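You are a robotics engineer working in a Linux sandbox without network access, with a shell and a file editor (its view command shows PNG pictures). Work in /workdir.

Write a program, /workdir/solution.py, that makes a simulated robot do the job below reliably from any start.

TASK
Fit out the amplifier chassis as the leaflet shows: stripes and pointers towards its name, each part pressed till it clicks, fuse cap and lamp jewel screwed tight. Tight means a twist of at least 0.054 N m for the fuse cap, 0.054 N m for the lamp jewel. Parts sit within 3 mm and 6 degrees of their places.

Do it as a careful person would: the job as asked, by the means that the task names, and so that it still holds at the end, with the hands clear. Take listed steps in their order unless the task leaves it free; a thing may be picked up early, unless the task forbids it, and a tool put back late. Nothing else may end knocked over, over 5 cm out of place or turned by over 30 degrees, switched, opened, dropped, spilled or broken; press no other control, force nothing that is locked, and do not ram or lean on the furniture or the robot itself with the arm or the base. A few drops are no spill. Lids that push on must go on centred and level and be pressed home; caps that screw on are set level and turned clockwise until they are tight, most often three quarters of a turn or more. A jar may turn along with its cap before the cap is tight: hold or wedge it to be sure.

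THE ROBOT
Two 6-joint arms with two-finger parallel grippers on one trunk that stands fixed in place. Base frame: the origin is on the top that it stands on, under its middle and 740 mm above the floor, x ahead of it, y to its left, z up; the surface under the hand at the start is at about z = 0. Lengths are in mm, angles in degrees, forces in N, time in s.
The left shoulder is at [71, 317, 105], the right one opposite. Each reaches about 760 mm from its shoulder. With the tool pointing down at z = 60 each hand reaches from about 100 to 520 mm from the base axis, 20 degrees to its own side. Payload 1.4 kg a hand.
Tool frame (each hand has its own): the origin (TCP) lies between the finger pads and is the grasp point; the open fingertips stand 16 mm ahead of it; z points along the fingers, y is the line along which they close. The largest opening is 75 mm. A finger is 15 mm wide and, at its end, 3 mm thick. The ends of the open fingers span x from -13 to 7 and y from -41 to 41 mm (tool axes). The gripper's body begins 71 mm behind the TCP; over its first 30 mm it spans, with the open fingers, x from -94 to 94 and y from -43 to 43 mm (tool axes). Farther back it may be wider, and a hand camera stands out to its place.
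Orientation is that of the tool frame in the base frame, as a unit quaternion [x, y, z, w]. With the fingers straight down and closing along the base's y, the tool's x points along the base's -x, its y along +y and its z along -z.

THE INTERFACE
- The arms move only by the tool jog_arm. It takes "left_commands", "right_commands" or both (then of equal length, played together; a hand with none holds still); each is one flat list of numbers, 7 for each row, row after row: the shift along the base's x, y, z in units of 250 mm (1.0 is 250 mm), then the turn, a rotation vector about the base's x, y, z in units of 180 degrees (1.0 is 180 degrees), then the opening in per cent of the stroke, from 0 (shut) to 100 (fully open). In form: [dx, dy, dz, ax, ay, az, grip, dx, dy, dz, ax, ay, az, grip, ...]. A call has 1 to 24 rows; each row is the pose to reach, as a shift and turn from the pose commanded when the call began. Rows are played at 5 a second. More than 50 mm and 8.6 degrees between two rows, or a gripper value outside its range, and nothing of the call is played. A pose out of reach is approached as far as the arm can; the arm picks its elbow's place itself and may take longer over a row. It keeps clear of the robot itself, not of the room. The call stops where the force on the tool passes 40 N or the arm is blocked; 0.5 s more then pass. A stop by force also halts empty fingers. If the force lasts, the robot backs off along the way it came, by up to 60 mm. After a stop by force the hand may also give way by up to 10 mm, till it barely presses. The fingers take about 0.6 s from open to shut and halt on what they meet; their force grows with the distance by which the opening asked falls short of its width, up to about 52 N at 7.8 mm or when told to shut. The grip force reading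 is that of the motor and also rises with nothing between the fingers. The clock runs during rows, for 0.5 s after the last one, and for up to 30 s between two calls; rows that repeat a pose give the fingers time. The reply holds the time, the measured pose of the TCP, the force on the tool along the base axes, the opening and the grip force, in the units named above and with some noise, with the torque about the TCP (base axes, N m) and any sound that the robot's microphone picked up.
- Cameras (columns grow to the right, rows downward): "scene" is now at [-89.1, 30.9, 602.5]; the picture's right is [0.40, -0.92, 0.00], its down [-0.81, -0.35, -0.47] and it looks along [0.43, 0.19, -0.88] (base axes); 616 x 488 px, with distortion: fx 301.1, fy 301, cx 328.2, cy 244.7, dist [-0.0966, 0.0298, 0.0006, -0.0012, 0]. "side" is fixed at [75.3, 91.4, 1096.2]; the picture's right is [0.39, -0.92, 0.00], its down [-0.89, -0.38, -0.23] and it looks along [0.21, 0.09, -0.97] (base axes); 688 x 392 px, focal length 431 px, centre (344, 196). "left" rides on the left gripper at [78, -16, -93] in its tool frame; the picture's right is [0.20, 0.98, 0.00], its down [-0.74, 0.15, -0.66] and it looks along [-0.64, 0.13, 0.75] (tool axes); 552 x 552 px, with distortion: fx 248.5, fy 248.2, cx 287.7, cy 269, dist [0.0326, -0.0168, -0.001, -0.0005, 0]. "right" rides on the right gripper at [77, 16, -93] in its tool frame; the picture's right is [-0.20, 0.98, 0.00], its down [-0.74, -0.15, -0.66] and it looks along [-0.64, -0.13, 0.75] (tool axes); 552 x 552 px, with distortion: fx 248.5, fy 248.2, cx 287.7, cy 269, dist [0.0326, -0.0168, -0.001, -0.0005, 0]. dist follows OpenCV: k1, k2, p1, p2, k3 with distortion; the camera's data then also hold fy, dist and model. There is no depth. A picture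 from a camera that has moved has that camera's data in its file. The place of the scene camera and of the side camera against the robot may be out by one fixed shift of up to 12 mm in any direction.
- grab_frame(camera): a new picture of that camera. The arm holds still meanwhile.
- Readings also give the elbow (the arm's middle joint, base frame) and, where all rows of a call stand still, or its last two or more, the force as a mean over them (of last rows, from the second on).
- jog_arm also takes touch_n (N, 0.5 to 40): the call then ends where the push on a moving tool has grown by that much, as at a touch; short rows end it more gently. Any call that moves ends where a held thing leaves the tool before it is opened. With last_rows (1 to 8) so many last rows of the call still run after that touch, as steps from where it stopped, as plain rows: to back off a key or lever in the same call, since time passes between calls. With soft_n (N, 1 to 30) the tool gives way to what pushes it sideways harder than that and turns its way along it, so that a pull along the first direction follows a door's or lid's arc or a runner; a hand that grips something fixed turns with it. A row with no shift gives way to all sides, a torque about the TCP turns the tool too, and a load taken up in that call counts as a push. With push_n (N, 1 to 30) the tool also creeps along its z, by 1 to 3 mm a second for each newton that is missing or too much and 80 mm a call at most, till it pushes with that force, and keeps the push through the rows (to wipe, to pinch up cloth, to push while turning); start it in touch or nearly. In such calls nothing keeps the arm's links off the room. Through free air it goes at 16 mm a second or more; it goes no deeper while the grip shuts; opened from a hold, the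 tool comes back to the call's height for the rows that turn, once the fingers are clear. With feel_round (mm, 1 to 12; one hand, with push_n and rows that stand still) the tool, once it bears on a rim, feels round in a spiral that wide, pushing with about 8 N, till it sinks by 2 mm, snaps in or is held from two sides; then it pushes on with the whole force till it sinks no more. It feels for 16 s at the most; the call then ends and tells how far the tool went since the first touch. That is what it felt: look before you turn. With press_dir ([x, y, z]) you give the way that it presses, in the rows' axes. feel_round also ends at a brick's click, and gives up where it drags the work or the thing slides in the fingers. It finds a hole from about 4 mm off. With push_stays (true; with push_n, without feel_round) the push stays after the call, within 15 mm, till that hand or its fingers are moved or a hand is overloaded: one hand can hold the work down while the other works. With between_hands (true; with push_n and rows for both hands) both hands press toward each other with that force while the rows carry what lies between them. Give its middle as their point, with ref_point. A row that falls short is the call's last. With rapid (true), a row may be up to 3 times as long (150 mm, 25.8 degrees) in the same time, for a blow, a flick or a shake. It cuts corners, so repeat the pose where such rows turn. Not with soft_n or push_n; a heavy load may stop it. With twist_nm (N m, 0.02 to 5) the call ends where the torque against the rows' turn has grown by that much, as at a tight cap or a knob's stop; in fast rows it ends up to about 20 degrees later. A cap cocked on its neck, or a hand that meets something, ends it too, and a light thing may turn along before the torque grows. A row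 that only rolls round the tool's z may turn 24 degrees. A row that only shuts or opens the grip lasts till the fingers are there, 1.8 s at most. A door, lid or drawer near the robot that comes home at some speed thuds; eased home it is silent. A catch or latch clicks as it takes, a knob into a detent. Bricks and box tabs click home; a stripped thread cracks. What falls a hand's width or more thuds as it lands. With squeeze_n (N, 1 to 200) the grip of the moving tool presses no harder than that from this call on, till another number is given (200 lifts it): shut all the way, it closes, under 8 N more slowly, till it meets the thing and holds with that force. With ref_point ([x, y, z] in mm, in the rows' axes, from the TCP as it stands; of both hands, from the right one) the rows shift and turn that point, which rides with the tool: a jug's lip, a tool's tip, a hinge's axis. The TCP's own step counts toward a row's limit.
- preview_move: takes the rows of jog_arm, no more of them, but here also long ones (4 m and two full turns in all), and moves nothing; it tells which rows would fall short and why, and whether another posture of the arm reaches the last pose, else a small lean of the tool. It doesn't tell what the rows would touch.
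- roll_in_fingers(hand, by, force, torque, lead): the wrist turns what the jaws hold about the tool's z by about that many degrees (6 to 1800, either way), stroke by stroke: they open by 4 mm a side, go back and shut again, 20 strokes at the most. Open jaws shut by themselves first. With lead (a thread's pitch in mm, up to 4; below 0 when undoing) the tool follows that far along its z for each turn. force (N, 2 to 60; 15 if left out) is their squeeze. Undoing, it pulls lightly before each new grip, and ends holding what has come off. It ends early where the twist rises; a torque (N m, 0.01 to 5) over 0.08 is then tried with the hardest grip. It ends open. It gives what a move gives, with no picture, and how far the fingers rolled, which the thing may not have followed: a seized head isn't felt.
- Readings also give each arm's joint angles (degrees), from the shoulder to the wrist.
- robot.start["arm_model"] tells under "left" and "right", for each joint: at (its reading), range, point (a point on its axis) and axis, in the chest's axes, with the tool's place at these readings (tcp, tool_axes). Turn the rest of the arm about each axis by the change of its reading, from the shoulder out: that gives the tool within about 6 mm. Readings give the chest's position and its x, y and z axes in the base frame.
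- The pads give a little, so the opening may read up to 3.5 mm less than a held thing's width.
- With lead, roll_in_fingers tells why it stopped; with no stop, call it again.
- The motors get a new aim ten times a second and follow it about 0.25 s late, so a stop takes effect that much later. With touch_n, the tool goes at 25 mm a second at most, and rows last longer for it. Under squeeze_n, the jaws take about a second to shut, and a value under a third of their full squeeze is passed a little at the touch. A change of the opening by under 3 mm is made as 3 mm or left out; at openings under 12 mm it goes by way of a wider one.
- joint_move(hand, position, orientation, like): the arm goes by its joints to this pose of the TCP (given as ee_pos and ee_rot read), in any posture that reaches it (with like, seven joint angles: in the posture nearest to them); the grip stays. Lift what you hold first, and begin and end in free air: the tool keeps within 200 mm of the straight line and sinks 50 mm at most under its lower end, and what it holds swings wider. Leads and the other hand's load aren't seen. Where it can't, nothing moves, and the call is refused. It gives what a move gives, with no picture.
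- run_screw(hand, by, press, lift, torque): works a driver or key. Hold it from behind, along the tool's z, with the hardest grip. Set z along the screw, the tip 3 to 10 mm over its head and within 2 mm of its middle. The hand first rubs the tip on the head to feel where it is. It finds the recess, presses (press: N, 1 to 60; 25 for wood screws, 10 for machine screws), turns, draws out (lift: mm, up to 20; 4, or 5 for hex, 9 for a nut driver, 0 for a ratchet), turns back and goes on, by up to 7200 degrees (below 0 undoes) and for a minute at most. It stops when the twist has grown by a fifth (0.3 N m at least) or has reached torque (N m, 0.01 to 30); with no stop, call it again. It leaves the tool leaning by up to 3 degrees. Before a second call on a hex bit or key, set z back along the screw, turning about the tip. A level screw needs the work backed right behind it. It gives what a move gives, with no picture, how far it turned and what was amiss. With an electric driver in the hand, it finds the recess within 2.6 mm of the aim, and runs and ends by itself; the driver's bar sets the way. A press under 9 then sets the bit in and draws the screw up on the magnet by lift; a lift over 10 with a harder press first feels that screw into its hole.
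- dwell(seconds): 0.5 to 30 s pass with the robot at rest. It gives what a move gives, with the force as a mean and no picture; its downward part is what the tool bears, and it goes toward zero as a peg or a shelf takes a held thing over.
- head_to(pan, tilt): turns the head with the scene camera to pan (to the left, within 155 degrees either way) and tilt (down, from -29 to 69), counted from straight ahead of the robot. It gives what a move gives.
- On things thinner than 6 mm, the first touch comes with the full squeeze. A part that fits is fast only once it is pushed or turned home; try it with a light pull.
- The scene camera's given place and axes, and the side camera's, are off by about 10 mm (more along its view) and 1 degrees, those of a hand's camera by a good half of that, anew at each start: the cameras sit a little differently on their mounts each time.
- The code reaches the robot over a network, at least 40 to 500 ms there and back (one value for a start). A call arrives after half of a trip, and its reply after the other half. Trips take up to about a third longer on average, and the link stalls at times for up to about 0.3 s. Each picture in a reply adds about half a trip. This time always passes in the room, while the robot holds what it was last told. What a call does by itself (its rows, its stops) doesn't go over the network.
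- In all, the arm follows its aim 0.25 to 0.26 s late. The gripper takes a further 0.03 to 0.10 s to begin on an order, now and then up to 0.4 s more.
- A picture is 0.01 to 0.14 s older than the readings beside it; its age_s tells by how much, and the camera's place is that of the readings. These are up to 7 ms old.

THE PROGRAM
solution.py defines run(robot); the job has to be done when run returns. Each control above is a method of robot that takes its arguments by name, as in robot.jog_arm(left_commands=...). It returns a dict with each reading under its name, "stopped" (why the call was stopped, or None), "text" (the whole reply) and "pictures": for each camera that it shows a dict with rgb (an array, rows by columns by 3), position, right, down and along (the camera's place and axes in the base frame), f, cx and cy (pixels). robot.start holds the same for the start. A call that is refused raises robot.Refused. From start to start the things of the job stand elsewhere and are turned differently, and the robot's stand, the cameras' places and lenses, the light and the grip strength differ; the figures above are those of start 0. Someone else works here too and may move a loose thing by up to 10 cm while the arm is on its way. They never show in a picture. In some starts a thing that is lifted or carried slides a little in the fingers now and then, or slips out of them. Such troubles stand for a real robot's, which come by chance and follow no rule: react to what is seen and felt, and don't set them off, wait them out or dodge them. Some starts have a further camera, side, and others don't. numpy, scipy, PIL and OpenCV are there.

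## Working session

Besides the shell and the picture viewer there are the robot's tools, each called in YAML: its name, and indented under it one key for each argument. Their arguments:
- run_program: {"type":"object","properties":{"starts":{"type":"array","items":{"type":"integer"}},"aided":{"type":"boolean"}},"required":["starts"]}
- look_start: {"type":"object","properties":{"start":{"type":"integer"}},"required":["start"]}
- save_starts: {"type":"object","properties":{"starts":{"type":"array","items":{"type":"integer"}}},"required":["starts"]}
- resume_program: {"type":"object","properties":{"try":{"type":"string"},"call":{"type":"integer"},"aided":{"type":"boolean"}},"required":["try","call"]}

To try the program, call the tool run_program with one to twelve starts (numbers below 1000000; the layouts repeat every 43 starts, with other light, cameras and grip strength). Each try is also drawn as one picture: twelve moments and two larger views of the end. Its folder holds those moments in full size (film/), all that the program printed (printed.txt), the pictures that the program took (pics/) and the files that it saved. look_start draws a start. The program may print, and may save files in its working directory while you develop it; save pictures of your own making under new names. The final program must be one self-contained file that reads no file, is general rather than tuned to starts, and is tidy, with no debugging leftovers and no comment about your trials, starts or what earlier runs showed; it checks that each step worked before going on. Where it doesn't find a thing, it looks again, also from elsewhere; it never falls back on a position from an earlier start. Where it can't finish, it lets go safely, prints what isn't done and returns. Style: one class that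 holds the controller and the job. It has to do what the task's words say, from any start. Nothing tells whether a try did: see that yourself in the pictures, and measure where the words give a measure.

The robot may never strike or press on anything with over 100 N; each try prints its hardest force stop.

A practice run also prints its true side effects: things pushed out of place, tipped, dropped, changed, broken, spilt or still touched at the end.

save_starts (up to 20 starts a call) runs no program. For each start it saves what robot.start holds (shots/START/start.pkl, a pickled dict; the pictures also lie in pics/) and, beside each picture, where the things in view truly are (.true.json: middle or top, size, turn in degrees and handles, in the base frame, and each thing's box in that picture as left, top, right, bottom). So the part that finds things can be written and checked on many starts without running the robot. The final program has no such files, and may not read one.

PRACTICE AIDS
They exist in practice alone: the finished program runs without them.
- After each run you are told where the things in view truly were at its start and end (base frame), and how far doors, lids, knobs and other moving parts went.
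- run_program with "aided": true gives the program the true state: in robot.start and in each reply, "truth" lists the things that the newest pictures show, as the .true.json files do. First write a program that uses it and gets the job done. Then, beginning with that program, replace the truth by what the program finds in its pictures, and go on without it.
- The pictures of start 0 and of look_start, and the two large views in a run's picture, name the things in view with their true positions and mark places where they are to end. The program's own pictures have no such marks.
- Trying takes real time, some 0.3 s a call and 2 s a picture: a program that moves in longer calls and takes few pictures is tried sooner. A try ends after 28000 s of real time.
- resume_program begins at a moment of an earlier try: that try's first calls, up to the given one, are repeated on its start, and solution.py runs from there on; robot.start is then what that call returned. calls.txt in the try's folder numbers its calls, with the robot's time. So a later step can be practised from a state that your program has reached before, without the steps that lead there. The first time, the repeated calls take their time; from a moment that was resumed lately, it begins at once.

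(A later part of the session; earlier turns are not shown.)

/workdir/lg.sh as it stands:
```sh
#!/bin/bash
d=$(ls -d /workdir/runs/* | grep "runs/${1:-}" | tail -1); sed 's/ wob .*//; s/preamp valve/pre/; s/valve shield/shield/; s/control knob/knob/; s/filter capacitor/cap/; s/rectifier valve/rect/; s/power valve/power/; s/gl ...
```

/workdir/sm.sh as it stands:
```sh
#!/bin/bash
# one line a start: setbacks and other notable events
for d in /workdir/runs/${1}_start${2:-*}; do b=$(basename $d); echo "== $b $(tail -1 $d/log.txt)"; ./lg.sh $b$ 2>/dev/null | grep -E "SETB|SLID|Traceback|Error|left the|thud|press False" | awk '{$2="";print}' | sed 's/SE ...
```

run_program:
  starts: [1,5,8,9,10,11,14,15,16,20,32,42]
  aided: true

```text
start 1: the program did not end by itself; ended at 113 s after 52 calls; force stops 0; side effects: none; picture: runs/030_start1/film.png
truly, at the start (base frame, mm): filter capacitor middle [340.0, 640.0, 44.0], turned -87.0 degrees; filter capacitor middle [340.0, 480.0, 44.0], turned -80.0 degrees; rectifier valve middle [397.0, 674.0, 23.0], turned -112.0 degrees; power valve middle [417.0, 560.0, 51.0], turned -97.0 degrees; power valve middle [417.0, 480.0, 51.0], turned -95.0 degrees; preamp valve middle [263.0, 640.0, 38.0], turned -81.0 degrees; preamp valve middle [263.0, 560.0, 38.0], turned -102.0 degrees; preamp valve middle [263.0, 480.0, 38.0], turned -82.0 degrees; valve shield middle [417.0, 20.0, 37.0], turned -83.0 degrees; valve shield middle [417.0, -60.0, 37.0], turned -91.0 degrees; valve shield middle [417.0, -140.0, 37.0], turned -95.0 degrees; control knob middle [340.0, 20.0, 15.0], turned -95.0 degrees; control knob middle [340.0, -60.0, 15.0], turned -96.0 degrees; control knob middle [340.0,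 -140.0, 15.0], turned -91.0 degrees; fuse cap middle [263.0, -60.0, 18.0], turned -90.0 degrees; lamp jewel middle [263.0, -140.0, 15.0], turned -90.0 degrees
truly, at the end (base frame, mm): filter capacitor middle [340.0, 640.0, 44.0], turned -87.0 degrees; filter capacitor middle [340.0, 480.0, 44.0], turned -80.0 degrees; rectifier valve middle [397.0, 674.0, 23.0], turned -112.0 degrees; power valve middle [417.0, 560.0, 51.0], turned -97.0 degrees; power valve middle [417.0, 480.0, 51.0], turned -95.0 degrees; preamp valve middle [263.0, 640.0, 38.0], turned -81.0 degrees; preamp valve middle [263.0, 560.0, 38.0], turned -102.0 degrees; preamp valve middle [263.0, 480.0, 38.0], turned -82.0 degrees; valve shield middle [417.0, 20.0, 37.0], turned -83.0 degrees; valve shield middle [417.0, -60.0, 37.0], turned -91.0 degrees; valve shield middle [417.0, -140.0, 37.0], turned -95.0 degrees; control knob middle [340.0, 20.0, 15.0], turned -95.0 degrees; control knob middle [340.0, -60.0, 15.0], turned -96.0 degrees; control knob middle [340.0, -140.0, 15.0], turned -91.0 degrees; fuse cap middle [263.0, -60.0, 18.0], turned -90.0 degrees; lamp jewel middle [263.0, -140.0, 15.0], turned -90.0 degrees

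start 5: the program did not end by itself; ended at 87 s after 43 calls; force stops 0; side effects: none; picture: runs/030_start5/film.png
truly, at the start (base frame, mm): filter capacitor middle [328.0, 623.0, 21.0], turned -89.0 degrees; filter capacitor middle [340.0, 430.0, 44.0], turned -80.0 degrees; rectifier valve middle [420.0, 623.0, 24.0], turned -66.0 degrees; power valve middle [417.0, 510.0, 51.0], turned -97.0 degrees; power valve middle [417.0, 430.0, 51.0], turned -95.0 degrees; preamp valve middle [263.0, 590.0, 38.0], turned -81.0 degrees; preamp valve middle [263.0, 510.0, 38.0], turned -102.0 degrees; preamp valve middle [263.0, 430.0, 38.0], turned -82.0 degrees; valve shield middle [417.0, -30.0, 37.0], turned -83.0 degrees; valve shield middle [417.0, -110.0, 37.0], turned -91.0 degrees; valve shield middle [417.0, -190.0, 37.0], turned -95.0 degrees; control knob middle [340.0, -30.0, 15.0], turned -95.0 degrees; control knob middle [340.0, -110.0, 15.0], turned -96.0 degrees; control knob middle [340.0, -190.0, 15.0], turned -91.0 degrees; fuse cap middle [263.0, -110.0, 18.0], turned -90.0 degrees; lamp jewel middle [263.0, -190.0, 15.0], turned -90.0 degrees
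truly, at the end (base frame, mm): filter capacitor middle [328.0, 623.0, 21.0], turned -89.0 degrees; filter capacitor middle [340.0, 430.0, 44.0], turned -80.0 degrees; rectifier valve middle [420.0, 623.0, 24.0], turned -66.0 degrees; power valve middle [417.0, 510.0, 51.0], turned -97.0 degrees; power valve middle [417.0, 430.0, 51.0], turned -95.0 degrees; preamp valve middle [263.0, 590.0, 38.0], turned -81.0 degrees; preamp valve middle [263.0, 510.0, 38.0], turned -102.0 degrees; preamp valve middle [263.0, 430.0, 38.0], turned -82.0 degrees; valve shield middle [417.0, -30.0, 37.0], turned -83.0 degrees; valve shield middle [417.0, -110.0, 37.0], turned -91.0 degrees; valve shield middle [417.0, -190.0, 37.0], turned -95.0 degrees; control knob middle [340.0, -30.0, 15.0], turned -95.0 degrees; control knob middle [340.0, -110.0, 15.0], turned -96.0 degrees; control knob middle [340.0, -190.0, 15.0], turned -91.0 degrees; fuse cap middle [263.0, -110.0, 18.0], turned -90.0 degrees; lamp jewel middle [263.0, -190.0, 15.0], turned -90.0 degrees

start 8: the program ran to its end; ended at 900 s after 372 calls; force stops 0; side effects: none; picture: runs/030_start8/film.png
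truly, at the start (base frame, mm): filter capacitor middle [327.0, 623.0, 21.0], turned -89.0 degrees; filter capacitor middle [340.0, 430.0, 44.0], turned -80.0 degrees; rectifier valve middle [417.0, 590.0, 56.0], turned -83.0 degrees; power valve middle [424.0, 555.0, 21.0], turned 89.0 degrees; power valve middle [417.0, 430.0, 51.0], turned -95.0 degrees; preamp valve middle [263.0, 590.0, 38.0], turned -81.0 degrees; preamp valve middle [263.0, 510.0, 38.0], turned -102.0 degrees; preamp valve middle [263.0, 430.0, 38.0], turned -82.0 degrees; valve shield middle [417.0, -30.0, 37.0], turned -83.0 degrees; valve shield middle [417.0, -110.0, 37.0], turned -91.0 degrees; valve shield middle [417.0, -190.0, 37.0], turned -95.0 degrees; control knob middle [340.0, -30.0, 15.0], turned -95.0 degrees; control knob middle [340.0, -110.0, 15.0], turned -96.0 degrees; control knob middle [340.0, -190.0, 15.0], turned -91.0 degrees; fuse cap middle [263.0, -110.0, 18.0], turned -90.0 degrees; lamp jewel middle [263.0, -190.0, 15.0], turned -90.0 degrees
truly, at the end (base frame, mm): filter capacitor middle [412.0, 231.0, 87.0], turned -89.0 degrees; filter capacitor middle [412.0, 169.0, 87.0], turned -90.0 degrees; rectifier valve middle [340.0, 308.0, 99.0], turned -90.0 degrees; power valve middle [357.0, 273.0, 90.0], turned 157.0 degrees; power valve middle [340.0, 172.0, 94.0], turned -88.0 degrees; preamp valve middle [263.0, 590.0, 38.0], turned -81.0 degrees; preamp valve middle [263.0, 510.0, 38.0], turned -102.0 degrees; preamp valve middle [263.0, 430.0, 38.0], turned -82.0 degrees; valve shield middle [417.0, -30.0, 37.0], turned -83.0 degrees; valve shield middle [417.0, -110.0, 37.0], turned -91.0 degrees; valve shield middle [417.0, -190.0, 37.0], turned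 -95.0 degrees; control knob middle [340.0, -30.0, 15.0], turned -95.0 degrees; control knob middle [340.0, -110.0, 15.0], turned -96.0 degrees; control knob middle [340.0, -190.0, 15.0], turned -91.0 degrees; fuse cap middle [263.0, -110.0, 18.0], turned -90.0 degrees; lamp jewel middle [263.0, -190.0, 15.0], turned -90.0 degrees
a power valve did not stay where it was put
no hand can bring a power valve to its place
no hand can bring a power valve to its place
no hand can bring a power valve to its place
no hand can bring a power valve to its place
no hand can bring a power valve to its place
no hand can bring a power valve to its place
no hand can bring a power valve to its place
no hand can bring a power valve to its place
no hand can bring a power valve to its place
no hand can bring a power valve to its place
no hand can bring a power valve to its place
done 4

start 9: the program ran to its end; ended at 2400 s after 928 calls; force stops 0; side effects: none; picture: runs/030_start9/film.png
truly, at the start (base frame, mm): glass fuse middle [213.0, -80.0, 21.0], turned -90.0 degrees; filter capacitor middle [298.0, 573.0, 21.0], turned -89.0 degrees; filter capacitor middle [286.0, 380.0, 44.0], turned -80.0 degrees; rectifier valve middle [362.0, 540.0, 56.0], turned -83.0 degrees; power valve middle [362.0, 460.0, 51.0], turned -96.0 degrees; power valve middle [363.0, 380.0, 51.0], turned -95.0 degrees; preamp valve middle [208.0, 540.0, 38.0], turned -81.0 degrees; preamp valve middle [208.0, 460.0, 38.0], turned -102.0 degrees; preamp valve middle [209.0, 380.0, 38.0], turned -82.0 degrees; valve shield middle [367.0, -80.0, 37.0], turned -83.0 degrees; valve shield middle [367.0, -160.0, 37.0], turned -91.0 degrees; valve shield middle [367.0, -240.0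, 37.0], turned -95.0 degrees; control knob middle [290.0, -80.0, 15.0], turned -95.0 degrees; control knob middle [290.0, -160.0, 15.0], turned -96.0 degrees; control knob middle [290.0, -240.0, 15.0], turned -91.0 degrees; fuse cap middle [213.0, -160.0, 18.0], turned -90.0 degrees
truly, at the end (base frame, mm): filter capacitor middle [362.0, 181.0, 87.0], turned -89.0 degrees; filter capacitor middle [362.0, 119.0, 87.0], turned -90.0 degrees; rectifier valve middle [290.0, 258.0, 99.0], turned -90.0 degrees; power valve middle [290.0, 190.0, 94.0], turned -90.0 degrees; power valve middle [290.0, 122.0, 94.0], turned -90.0 degrees; preamp valve middle [220.0, 272.0, 81.0], turned -90.0 degrees; preamp valve middle [220.0, 220.0, 81.0], turned -91.0 degrees; preamp valve middle [220.0, 168.0, 81.0], turned -90.0 degrees; valve shield middle [220.0, 272.0, 80.0], turned -132.0 degrees; valve shield middle [220.0, 220.0, 80.0], turned -121.0 degrees; valve shield middle [220.0, 168.0, 80.0], turned -35.0 degrees; control knob middle [220.0, 118.0, 60.0], turned -91.0 degrees; control knob middle [220.0, 72.0, 60.0], turned -90.0 degrees; control knob middle [220.0, 26.0, 60.0], turned -90.0 degrees; fuse cap middle [286.0, 67.0, 75.0], turned 91.0 degrees; lamp jewel middle [274.0, 22.0, 61.0], turned -161.0 degrees
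the chassis is fitted out
done 17

start 10: the program ran to its end; ended at 1914 s after 838 calls; force stops 0; side effects: none; picture: runs/030_start10/film.png
truly, at the start (base frame, mm): filter capacitor middle [340.0, 690.0, 44.0], turned -87.0 degrees; filter capacitor middle [340.0, 530.0, 44.0], turned -80.0 degrees; rectifier valve middle [400.0, 728.0, 25.0], turned -87.0 degrees; power valve middle [421.0, 669.0, 33.0], turned 132.0 degrees; power valve middle [417.0, 530.0, 51.0], turned -95.0 degrees; preamp valve middle [263.0, 690.0, 38.0], turned -81.0 degrees; preamp valve middle [263.0, 610.0, 38.0], turned -102.0 degrees; preamp valve middle [263.0, 530.0, 38.0], turned -82.0 degrees; valve shield middle [417.0, 70.0, 37.0], turned -83.0 degrees; valve shield middle [417.0, -10.0, 37.0], turned -91.0 degrees; valve shield middle [417.0, -90.0, 37.0], turned -95.0 degrees; control knob middle [340.0, 70.0, 15.0], turned -95.0 degrees; control knob middle [340.0, -10.0, 15.0], turned -96.0 degrees; control knob middle [340.0, -90.0, 15.0], turned -91.0 degrees; fuse cap middle [263.0, -10.0, 18.0], turned -90.0 degrees; lamp jewel middle [263.0, -90.0, 15.0], turned -90.0 degrees
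truly, at the end (base frame, mm): filter capacitor middle [412.0, 331.0, 87.0], turned -90.0 degrees; filter capacitor middle [412.0, 269.0, 87.0], turned -89.0 degrees; rectifier valve middle [339.0, 408.0, 99.0], turned -93.0 degrees; power valve middle [340.0, 340.0, 94.0], turned -87.0 degrees; power valve middle [340.0, 272.0, 94.0], turned -89.0 degrees; preamp valve middle [270.0, 319.0, 81.0], turned -90.0 degrees; preamp valve middle [256.0, 626.0, 38.0], turned -113.0 degrees; preamp valve middle [265.0, 528.0, 34.0], turned -20.0 degrees; valve shield middle [417.0, 70.0, 37.0], turned -83.0 degrees; valve shield middle [417.0, -10.0, 37.0], turned -91.0 degrees; valve shield middle [417.0, -90.0, 37.0], turned -95.0 degrees; control knob middle [340.0, 70.0, 15.0], turned -95.0 degrees; control knob middle [340.0, -10.0, 15.0], turned -96.0 degrees; control knob middle [340.0, -90.0, 15.0], turned -91.0 degrees; fuse cap middle [263.0, -10.0, 18.0], turned -90.0 degrees; lamp jewel middle [263.0, -90.0, 15.0], turned -90.0 degrees
a power valve does not go into its place
a power valve does not go into its place
the left hand is caught on something
the left hand is caught on something
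a preamp valve does not go into its place
a preamp valve is not where it was
a preamp valve is not where it was
a preamp valve is not where it was
no hand can bring a preamp valve to its place
no hand can bring a preamp valve to its place
no hand can bring a preamp valve to its place
no hand can bring a preamp valve to its place
done 6

start 11: the program ran to its end; ended at 781 s after 306 calls; force stops 0; side effects: none; picture: runs/030_start11/film.png
truly, at the start (base frame, mm): filter capacitor middle [338.0, 678.0, 21.0], turned 90.0 degrees; filter capacitor middle [340.0, 480.0, 44.0], turned -80.0 degrees; rectifier valve middle [448.0, 573.0, 24.0], turned -159.0 degrees; power valve middle [416.0, 559.0, 51.0], turned -96.0 degrees; power valve middle [417.0, 480.0, 51.0], turned -95.0 degrees; preamp valve middle [263.0, 640.0, 38.0], turned -81.0 degrees; preamp valve middle [263.0, 560.0, 38.0], turned -102.0 degrees; preamp valve middle [263.0, 480.0, 38.0], turned -82.0 degrees; valve shield middle [417.0, 20.0, 37.0], turned -83.0 degrees; valve shield middle [417.0, -60.0, 37.0], turned -91.0 degrees; valve shield middle [417.0, -140.0, 37.0], turned -95.0 degrees; control knob middle [340.0, 20.0, 15.0], turned -95.0 degrees; control knob middle [340.0, -60.0, 15.0], turned -96.0 degrees; control knob middle [340.0, -140.0, 15.0], turned -91.0 degrees; fuse cap middle [263.0, -60.0, 18.0], turned -90.0 degrees; lamp jewel middle [263.0, -140.0, 15.0], turned -90.0 degrees
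truly, at the end (base frame, mm): glass fuse middle [263.0, 20.0, 21.0], turned -90.0 degrees; filter capacitor middle [389.0, 246.0, 65.0], turned 147.0 degrees; filter capacitor middle [412.0, 219.0, 87.0], turned -90.0 degrees; rectifier valve middle [448.0, 573.0, 24.0], turned -159.0 degrees; power valve middle [416.0, 560.0, 51.0], turned -96.0 degrees; power valve middle [417.0, 480.0, 51.0], turned -95.0 degrees; preamp valve middle [263.0, 640.0, 38.0], turned -81.0 degrees; preamp valve middle [263.0, 560.0, 38.0], turned -102.0 degrees; preamp valve middle [263.0, 480.0, 38.0], turned -82.0 degrees; valve shield middle [417.0, 20.0, 37.0], turned -83.0 degrees; valve shield middle [417.0, -60.0, 37.0], turned -91.0 degrees; valve shield middle [417.0, -140.0, 37.0], turned -95.0 degrees; control knob middle [340.0, 20.0, 15.0], turned -95.0 degrees; control knob middle [340.0, -60.0, 15.0], turned -96.0 degrees; control knob middle [340.0, -140.0, 15.0], turned -91.0 degrees; fuse cap middle [263.0, -60.0, 18.0], turned -90.0 degrees
a filter capacitor did not stay where it was put
a filter capacitor is not where it was
no hand can bring a filter capacitor to its place
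no hand can bring a filter capacitor to its place
no hand can bring a filter capacitor to its place
no hand can bring a filter capacitor to its place
no hand can bring a filter capacitor to its place
no hand can bring a filter capacitor to its place
no hand can bring a filter capacitor to its place
no hand can bring a filter capacitor to its place
no hand can bring a filter capacitor to its place
no hand can bring a filter capacitor to its place
done 1

start 14: the program ran to its end; ended at 2052 s after 933 calls; force stops 0; side effects: none; picture: runs/030_start14/film.png
truly, at the start (base frame, mm): filter capacitor middle [358.0, 572.0, 21.0], turned -96.0 degrees; filter capacitor middle [340.0, 380.0, 44.0], turned -80.0 degrees; rectifier valve middle [417.0, 540.0, 56.0], turned -83.0 degrees; power valve middle [417.0, 460.0, 51.0], turned -97.0 degrees; power valve middle [417.0, 380.0, 51.0], turned -95.0 degrees; preamp valve middle [263.0, 540.0, 38.0], turned -81.0 degrees; preamp valve middle [263.0, 460.0, 38.0], turned -102.0 degrees; preamp valve middle [263.0, 380.0, 38.0], turned -82.0 degrees; valve shield middle [417.0, -80.0, 37.0], turned -83.0 degrees; valve shield middle [417.0, -160.0, 37.0], turned -91.0 degrees; valve shield middle [417.0, -240.0, 37.0], turned -95.0 degrees; control knob middle [340.0, -80.0, 15.0], turned -95.0 degrees; control knob middle [340.0, -160.0, 15.0], turned -96.0 degrees; control knob middle [340.0, -240.0, 15.0], turned -91.0 degrees; fuse cap middle [263.0, -160.0, 18.0], turned -90.0 degrees; lamp jewel middle [263.0, -240.0, 15.0], turned -90.0 degrees
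truly, at the end (base frame, mm): filter capacitor middle [412.0, 181.0, 87.0], turned -89.0 degrees; filter capacitor middle [412.0, 119.0, 87.0], turned -89.0 degrees; rectifier valve middle [341.0, 258.0, 99.0], turned -91.0 degrees; power valve middle [340.0, 190.0, 94.0], turned -90.0 degrees; power valve middle [341.0, 122.0, 94.0], turned -90.0 degrees; preamp valve middle [270.0, 220.0, 81.0], turned -90.0 degrees; preamp valve middle [270.0, 272.0, 81.0], turned -90.0 degrees; preamp valve middle [270.0, 168.0, 81.0], turned -90.0 degrees; valve shield middle [270.0, 272.0, 80.0], turned -131.0 degrees; valve shield middle [270.0, 220.0, 80.0], turned -50.0 degrees; valve shield middle [270.0, 168.0, 80.0], turned -64.0 degrees; control knob middle [270.0, 118.0, 60.0], turned -91.0 degrees; control knob middle [270.0, 72.0, 60.0], turned -89.0 degrees; control knob middle [270.0, 26.0, 60.0], turned -90.0 degrees; fuse cap middle [336.0, 67.0, 75.0], turned 70.0 degrees; lamp jewel middle [324.0, 22.0, 61.0], turned -50.0 degrees
the chassis is fitted out
done 17

start 15: the program ran to its end; ended at 1819 s after 741 calls; force stops 0; side effects: none; picture: runs/030_start15/film.png
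truly, at the start (base frame, mm): filter capacitor middle [340.0, 390.0, 44.0], turned -87.0 degrees; filter capacitor middle [340.0, 230.0, 44.0], turned -80.0 degrees; rectifier valve middle [339.0, 569.0, 19.0], turned 130.0 degrees; power valve middle [417.0, 310.0, 51.0], turned -97.0 degrees; power valve middle [417.0, 230.0, 51.0], turned -95.0 degrees; preamp valve middle [263.0, 390.0, 38.0], turned -81.0 degrees; preamp valve middle [263.0, 310.0, 38.0], turned -102.0 degrees; preamp valve middle [263.0, 230.0, 38.0], turned -82.0 degrees; valve shield middle [417.0, -230.0, 37.0], turned -83.0 degrees; valve shield middle [417.0, -310.0, 37.0], turned -91.0 degrees; valve shield middle [417.0, -390.0, 37.0], turned -95.0 degrees; control knob middle [340.0, -230.0, 15.0], turned -95.0 degrees; control knob middle [340.0, -310.0, 15.0], turned -96.0 degrees; control knob middle [340.0, -390.0, 15.0], turned -91.0 degrees; fuse cap middle [263.0, -310.0, 18.0], turned -90.0 degrees; lamp jewel middle [263.0, -390.0, 15.0], turned -90.0 degrees
truly, at the end (base frame, mm): filter capacitor middle [411.0, -31.0, 87.0], turned -91.0 degrees; filter capacitor middle [412.0, 31.0, 87.0], turned -89.0 degrees; rectifier valve middle [372.0, 60.0, 67.0], turned 14.0 degrees; power valve middle [340.0, -28.0, 94.0], turned -90.0 degrees; power valve middle [340.0, 40.0, 94.0], turned -90.0 degrees; preamp valve middle [263.0, 390.0, 38.0], turned -81.0 degrees; preamp valve middle [263.0, 310.0, 38.0], turned -102.0 degrees; preamp valve middle [263.0, 230.0, 38.0], turned -82.0 degrees; valve shield middle [417.0, -230.0, 37.0], turned -83.0 degrees; valve shield middle [417.0, -310.0, 37.0], turned -91.0 degrees; valve shield middle [417.0, -390.0, 37.0], turned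 -95.0 degrees; control knob middle [340.0, -230.0, 15.0], turned -95.0 degrees; control knob middle [340.0, -310.0, 15.0], turned -96.0 degrees; control knob middle [340.0, -390.0, 15.0], turned -91.0 degrees; fuse cap middle [263.0, -310.0, 18.0], turned -90.0 degrees; lamp jewel middle [263.0, -390.0, 15.0], turned -90.0 degrees
a rectifier valve is not to be found
a rectifier valve is not to be found
a rectifier valve did not stay where it was put
a rectifier valve is not to be found
a rectifier valve is not to be found
a rectifier valve is not to be found
a rectifier valve is not to be found
no hand can bring a rectifier valve to its place
no hand can bring a rectifier valve to its place
no hand can bring a rectifier valve to its place
no hand can bring a rectifier valve to its place
no hand can bring a rectifier valve to its place
no hand can bring a rectifier valve to its place
done 4

start 16: the program ran to its end; ended at 2421 s after 920 calls; force stops 0; side effects: va preamp1 is still touched; picture: runs/030_start16/film.png
truly, at the start (base frame, mm): filter capacitor middle [290.0, 590.0, 44.0], turned -87.0 degrees; filter capacitor middle [290.0, 430.0, 44.0], turned -80.0 degrees; rectifier valve middle [386.0, 620.0, 24.0], turned 118.0 degrees; power valve middle [292.0, 686.0, 16.0], turned 95.0 degrees; power valve middle [367.0, 430.0, 51.0], turned -95.0 degrees; preamp valve middle [213.0, 590.0, 38.0], turned -81.0 degrees; preamp valve middle [213.0, 510.0, 38.0], turned -102.0 degrees; preamp valve middle [213.0, 430.0, 38.0], turned -82.0 degrees; valve shield middle [367.0, -30.0, 37.0], turned -83.0 degrees; valve shield middle [367.0, -110.0, 37.0], turned -91.0 degrees; valve shield middle [367.0, -190.0, 37.0],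 turned -95.0 degrees; control knob middle [290.0, -30.0, 15.0], turned -95.0 degrees; control knob middle [290.0, -110.0, 15.0], turned -96.0 degrees; control knob middle [290.0, -190.0, 15.0], turned -91.0 degrees; fuse cap middle [213.0, -110.0, 18.0], turned -90.0 degrees; lamp jewel middle [213.0, -190.0, 15.0], turned -90.0 degrees
truly, at the end (base frame, mm): filter capacitor middle [363.0, 231.0, 87.0], turned -90.0 degrees; filter capacitor middle [362.0, 169.0, 87.0], turned -90.0 degrees; rectifier valve middle [290.0, 308.0, 99.0], turned -92.0 degrees; power valve middle [290.0, 240.0, 94.0], turned -89.0 degrees; power valve middle [290.0, 172.0, 94.0], turned -91.0 degrees; preamp valve middle [214.0, 589.0, 52.0], turned 7.0 degrees; preamp valve middle [207.0, 517.0, 45.0], turned -144.0 degrees; preamp valve middle [214.0, 432.0, 38.0], turned -82.0 degrees; valve shield middle [367.0, -30.0, 37.0], turned -83.0 degrees; valve shield middle [367.0, -110.0, 37.0], turned -91.0 degrees; valve shield middle [367.0, -190.0, 37.0], turned -95.0 degrees; control knob middle [290.0, -30.0, 15.0], turned -95.0 degrees; control knob middle [290.0, -110.0, 15.0], turned -96.0 degrees; control knob middle [290.0, -190.0, 15.0], turned -91.0 degrees; fuse cap middle [213.0, -110.0, 18.0], turned -90.0 degrees; lamp jewel middle [213.0, -190.0, 15.0], turned -90.0 degrees
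a power valve is not where it was
a power valve is not where it was
a power valve does not go into its place
a power valve does not go into its place
a power valve does not go into its place
a power valve does not go into its place
a power valve does not go into its place
a power valve does not go into its place
a rectifier valve is not where it was
the stripe of a preamp valve does not show
the stripe of a preamp valve does not show
a preamp valve does not go into its place
done 5

start 20: the program ran to its end; ended at 2434 s after 1105 calls; force stops 0; side effects: none; picture: runs/030_start20/film.png
truly, at the start (base frame, mm): filter capacitor middle [351.0, 429.0, 42.0], turned -19.0 degrees; filter capacitor middle [340.0, 230.0, 44.0], turned -80.0 degrees; rectifier valve middle [429.0, 430.0, 25.0], turned -43.0 degrees; power valve middle [422.0, 355.0, 21.0], turned -83.0 degrees; power valve middle [417.0, 230.0, 51.0], turned -95.0 degrees; preamp valve middle [263.0, 390.0, 38.0], turned -81.0 degrees; preamp valve middle [263.0, 310.0, 38.0], turned -102.0 degrees; preamp valve middle [263.0, 230.0, 38.0], turned -82.0 degrees; valve shield middle [417.0, -230.0, 37.0], turned -83.0 degrees; valve shield middle [417.0, -310.0, 37.0], turned -91.0 degrees; valve shield middle [417.0, -390.0, 37.0], turned -95.0 degrees; control knob middle [340.0, -230.0, 15.0], turned -95.0 degrees; control knob middle [340.0, -310.0, 15.0], turned -96.0 degrees; control knob middle [340.0, -390.0, 15.0], turned -91.0 degrees; fuse cap middle [263.0, -310.0, 18.0], turned -90.0 degrees; lamp jewel middle [263.0, -390.0, 15.0], turned -90.0 degrees
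truly, at the end (base frame, mm): filter capacitor middle [412.0, -31.0, 87.0], turned -90.0 degrees; filter capacitor middle [412.0, 31.0, 87.0], turned -89.0 degrees; rectifier valve middle [339.0, 84.0, 104.0], turned 179.0 degrees; power valve middle [340.0, 40.0, 94.0], turned -89.0 degrees; power valve middle [340.0, -28.0, 94.0], turned -90.0 degrees; preamp valve middle [264.0, 388.0, 38.0], turned -81.0 degrees; preamp valve middle [265.0, 308.0, 38.0], turned -102.0 degrees; preamp valve middle [265.0, 229.0, 38.0], turned -83.0 degrees; valve shield middle [417.0, -230.0, 37.0], turned -83.0 degrees; valve shield middle [417.0, -310.0, 37.0], turned -91.0 degrees; valve shield middle [417.0, -390.0, 37.0], turned -95.0 degrees; control knob middle [340.0, -230.0, 15.0], turned -95.0 degrees; control knob middle [340.0, -310.0, 15.0], turned -96.0 degrees; control knob middle [340.0, -390.0, 15.0], turned -91.0 degrees; fuse cap middle [263.0, -310.0, 18.0], turned -90.0 degrees; lamp jewel middle [263.0, -390.0, 15.0], turned -90.0 degrees
a power valve did not stay where it was put
the left hand is caught on something
the left hand is caught on something
a rectifier valve did not stay where it was put
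a rectifier valve did not stay where it was put
a rectifier valve is not to be found
a rectifier valve did not stay where it was put
a rectifier valve is not to be found
a rectifier valve is not to be found
a rectifier valve is not to be found
a rectifier valve is not to be found
a rectifier valve is not to be found
done 4

start 32: the program ran to its end; ended at 2145 s after 940 calls; force stops 0; side effects: va preamp1 is still touched; picture: runs/030_start32/film.png
truly, at the start (base frame, mm): filter capacitor middle [347.0, 533.0, 17.0], turned -86.0 degrees; filter capacitor middle [340.0, 230.0, 44.0], turned -80.0 degrees; rectifier valve middle [444.0, 349.0, 25.0], turned -80.0 degrees; power valve middle [417.0, 310.0, 51.0], turned -97.0 degrees; power valve middle [417.0, 230.0, 51.0], turned -95.0 degrees; preamp valve middle [263.0, 390.0, 38.0], turned -81.0 degrees; preamp valve middle [263.0, 310.0, 38.0], turned -102.0 degrees; preamp valve middle [263.0, 230.0, 38.0], turned -82.0 degrees; valve shield middle [417.0, -230.0, 37.0], turned -83.0 degrees; valve shield middle [417.0, -310.0, 37.0], turned -91.0 degrees; valve shield middle [417.0, -390.0, 37.0], turned -95.0 degrees; control knob middle [340.0, -230.0, 15.0], turned -95.0 degrees; control knob middle [340.0, -310.0, 15.0], turned -96.0 degrees; control knob middle [340.0, -390.0, 15.0], turned -91.0 degrees; fuse cap middle [263.0, -310.0, 18.0], turned -90.0 degrees; lamp jewel middle [263.0, -390.0, 15.0], turned -90.0 degrees
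truly, at the end (base frame, mm): filter capacitor middle [412.0, 31.0, 87.0], turned -91.0 degrees; filter capacitor middle [413.0, -31.0, 87.0], turned -90.0 degrees; rectifier valve middle [343.0, 108.0, 100.0], turned -91.0 degrees; power valve middle [340.0, 40.0, 94.0], turned -93.0 degrees; power valve middle [340.0, -28.0, 94.0], turned -91.0 degrees; preamp valve middle [267.0, 71.0, 98.0], turned -100.0 degrees; preamp valve middle [277.0, 303.0, 38.0], turned -104.0 degrees; preamp valve middle [270.0, 18.0, 81.0], turned -89.0 degrees; valve shield middle [417.0, -230.0, 37.0], turned -83.0 degrees; valve shield middle [417.0, -310.0, 37.0], turned -91.0 degrees; valve shield middle [417.0, -390.0, 37.0], turned -95.0 degrees; control knob middle [340.0, -230.0, 15.0], turned -95.0 degrees; control knob middle [340.0, -310.0, 15.0], turned -96.0 degrees; control knob middle [340.0, -390.0, 15.0], turned -91.0 degrees; fuse cap middle [263.0, -310.0, 18.0], turned -90.0 degrees; lamp jewel middle [263.0, -390.0, 15.0], turned -90.0 degrees
a filter capacitor does not go into its place
a filter capacitor does not go into its place
a filter capacitor does not go into its place
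a filter capacitor does not go into its place
a filter capacitor does not go into its place
a filter capacitor is not where it was
a power valve is not where it was
a power valve stands otherwise than it seemed
a power valve stands otherwise than it seemed
a rectifier valve is not where it was
a rectifier valve does not go into its place
a rectifier valve did not stay where it was put
done 6

start 42: the program ran to its end; ended at 1991 s after 759 calls; force stops 0; side effects: none; picture: runs/030_start42/film.png
truly, at the start (base frame, mm): filter capacitor middle [439.0, 561.0, 24.0], turned 50.0 degrees; filter capacitor middle [340.0, 330.0, 44.0], turned -80.0 degrees; rectifier valve middle [385.0, 577.0, 21.0], turned 18.0 degrees; power valve middle [425.0, 442.0, 21.0], turned -98.0 degrees; power valve middle [417.0, 330.0, 51.0], turned -95.0 degrees; preamp valve middle [263.0, 490.0, 38.0], turned -81.0 degrees; preamp valve middle [263.0, 410.0, 38.0], turned -102.0 degrees; preamp valve middle [263.0, 330.0, 38.0], turned -82.0 degrees; valve shield middle [417.0, -130.0, 37.0], turned -83.0 degrees; valve shield middle [417.0, -210.0, 37.0], turned -91.0 degrees; valve shield middle [417.0, -290.0, 37.0], turned -95.0 degrees; control knob middle [340.0, -130.0, 15.0], turned -95.0 degrees; control knob middle [340.0, -210.0, 15.0], turned -96.0 degrees; control knob middle [340.0, -290.0, 15.0], turned -91.0 degrees; fuse cap middle [263.0, -210.0, 18.0], turned -90.0 degrees; lamp jewel middle [263.0, -290.0, 15.0], turned -90.0 degrees
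truly, at the end (base frame, mm): glass fuse middle [263.0, -130.0, 21.0], turned -90.0 degrees; filter capacitor middle [412.0, 131.0, 87.0], turned -89.0 degrees; filter capacitor middle [413.0, 69.0, 87.0], turned -90.0 degrees; rectifier valve middle [340.0, 208.0, 99.0], turned -90.0 degrees; power valve middle [340.0, 140.0, 94.0], turned -89.0 degrees; power valve middle [340.0, 72.0, 94.0], turned -90.0 degrees; preamp valve middle [271.0, 170.0, 81.0], turned -89.0 degrees; preamp valve middle [270.0, 222.0, 81.0], turned -89.0 degrees; preamp valve middle [270.0, 118.0, 81.0], turned -90.0 degrees; valve shield middle [270.0, 222.0, 80.0], turned -51.0 degrees; valve shield middle [270.0, 170.0, 80.0], turned -41.0 degrees; valve shield middle [270.0, 118.0, 80.0], turned -76.0 degrees; control knob middle [340.0, -130.0, 15.0], turned -95.0 degrees; control knob middle [422.0, -238.0, 15.0], turned -110.0 degrees; control knob middle [340.0, -290.0, 15.0], turned -91.0 degrees; fuse cap middle [380.0, -188.0, 18.0], turned -100.0 degrees
a filter capacitor is not where it was
a glass fuse is not where it was
no hand can bring a glass fuse to its place
no hand can bring a glass fuse to its place
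no hand can bring a glass fuse to its place
no hand can bring a glass fuse to its place
no hand can bring a glass fuse to its place
no hand can bring a glass fuse to its place
no hand can bring a glass fuse to its place
no hand can bring a glass fuse to its place
not fitted: glass fuse, lamp jewel, fuse cap, control knob, control knob, control knob
done 11
```

```bash
cd /workdir; ./sm.sh 030
```

```text
== 030_start1   52   113s   match rectifier valve at [6.5 423.5 -30.0] yaw 1.5 tilt 85.6 head 1 | err [-1.7 0.8 0.8] true yaw -22 tilt 86 foot -52

== 030_start10  838  1914s done 6 cpu 92
257  a power does not go into its place;309  a power does not go into its place;315  power SLID [-5.6 0 -4.4 0 5.5 0];518  pre SLID [0 8.6 5.7 8.1 0 0];526  pre SLID [0 -3.2 5.2 5.3 0 0];566  the left hand is caught on something;572  the left hand is caught on something;625  a pre does not go into its place;673  pre SLID [0 -5.9 -8.1 -11.9 0 0];706  a pre is not where it was;754  a pre is not where it was;794  a pre is not where it was;838  no hand can bring a pre to its place;838  no hand can bring a pre to its place;838  no hand can bring a pre to its place;838  no hand can bring a pre to its place;838  no hand can bring a pre to its place;

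== 030_start11  306   780s done 1 cpu 121
137  a cap did not stay where it was put;223  a cap is not where it was;306  no hand can bring a cap to its place;306  no hand can bring a cap to its place;306  no hand can bring a cap to its place;306  no hand can bring a cap to its place;306  no hand can bring a cap to its place;306  no hand can bring a cap to its place;306  no hand can bring a cap to its place;306  no hand can bring a cap to its place;306  no hand can bring a cap to its place;306  no hand can bring a cap to its place;306  no hand can bring a cap to its place;

== 030_start14  933  2052s done 17 cpu 78
381  shield SLID [-2 0.7 -2.8 1.1 3.1 0];

== 030_start15  741  1818s done 4 cpu 317
200  a rect is not to be found;367  a rect did not stay where it was put;458  a rect is not to be found;550  a rect is not to be found;620  a rect is not to be found;697  a rect is not to be found;741  no hand can bring a rect to its place;741  no hand can bring a rect to its place;741  no hand can bring a rect to its place;741  no hand can bring a rect to its place;741  no hand can bring a rect to its place;741  no hand can bring a rect to its place;741  no hand can bring a rect to its place;

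== 030_start16  920  2421s done 5 cpu 97
160  a power is not where it was;197  a power is not where it was;236  power SLID [15 0.2 2.4 0.2 -17.6 0];246  power SLID [-5.9 -0.1 2.3 0 3.9 0];287  a power does not go into its place;340  a power does not go into its place;393  a power does not go into its place;444  a power does not go into its place;496  a power does not go into its place;544  a power does not go into its place;584  power SLID [2.7 0 -11.9 0 0.2 0];628  a rect is not where it was;777  pre SLID [7.4 3.2 -4.3 1.4 -2.6 -9.1];780  the stripe of a pre does not show;809  pre SLID [7 3.4 0.7 2.9 -5.2 -6.7];818  pF;823  the stripe of a pre does not show;871  a pre does not go into its place;885  pre SLID [-0.1 2.6 3.9 12.6 0.6 0];920  a pre does not go into its place;

== 030_start20 1105  2434s done 4 cpu 397
199  a power did not stay where it was put;239  the left hand is caught on something;251  the left hand is caught on something;372  a rect did not stay where it was put;408  rect SLID [3.9 0.7 9.2 1.6 -9.4 0];446  a rect did not stay where it was put;540  a rect is not to be found;584  a rect did not stay where it was put;671  a rect is not to be found;755  a rect is not to be found;858  a rect is not to be found;927  a rect is not to be found;1021  a rect is not to be found;1105  a rect is not to be found;

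== 030_start32  940  2145s done 6 cpu 97
163  a cap does not go into its place;214  a cap does not go into its place;262  a cap does not go into its place;315  a cap does not go into its place;367  a cap does not go into its place;399  a cap is not where it was;452  a power is not where it was;475  a power stands otherwise than it seemed;509  a power stands otherwise than it seemed;528  power SLID [7.3 -2.3 -1.7 0 -0.3 -19];546  a rect is not where it was;629  a rect does not go into its place;663  rect SLID [-4.3 -0.7 -10.5 -0.7 3.9 0];670  a rect did not stay where it was put;709  rect SLID [4.7 -0.1 -3.5 0.1 3.2 0];757  rect SLID [-0.7 7 -2.4 2.9 0.3 0];782  rect SLID [5.1 0 -0.7 0 -3.6 -1.1];853  pre SLID [4.8 -1.8 -0.9 -2.9 -7.8 0.1];862  pF;873  pF;886  pF;899  pF;913  pF;926  pF;939  pF;940  a pre does not go into its place;

== 030_start42  759  1991s done 11 cpu 106
132  a cap is not where it was;671  a fuse is not where it was;757  no hand can bring a fuse to its place;757  no hand can bring a fuse to its place;757  no hand can bring a fuse to its place;757  no hand can bring a fuse to its place;757  no hand can bring a fuse to its place;757  no hand can bring a fuse to its place;757  no hand can bring a fuse to its place;757  no hand can bring a fuse to its place;

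== 030_start5   43    86s LOCATE filter capacitor [-0.0 390.4 -43.0]

== 030_start8  372   899s done 4 cpu 90
291  a power did not stay where it was put;372  no hand can bring a power to its place;372  no hand can bring a power to its place;372  no hand can bring a power to its place;372  no hand can bring a power to its place;372  no hand can bring a power to its place;372  no hand can bring a power to its place;372  no hand can bring a power to its place;372  no hand can bring a power to its place;372  no hand can bring a power to its place;372  no hand can bring a power to its place;372  no hand can bring a power to its place;372  no hand can bring a power to its place;

== 030_start9  928  2399s done 17 cpu 76
128  cap SLID [1.3 0.2 -1.7 0.2 -1.4 0];
```

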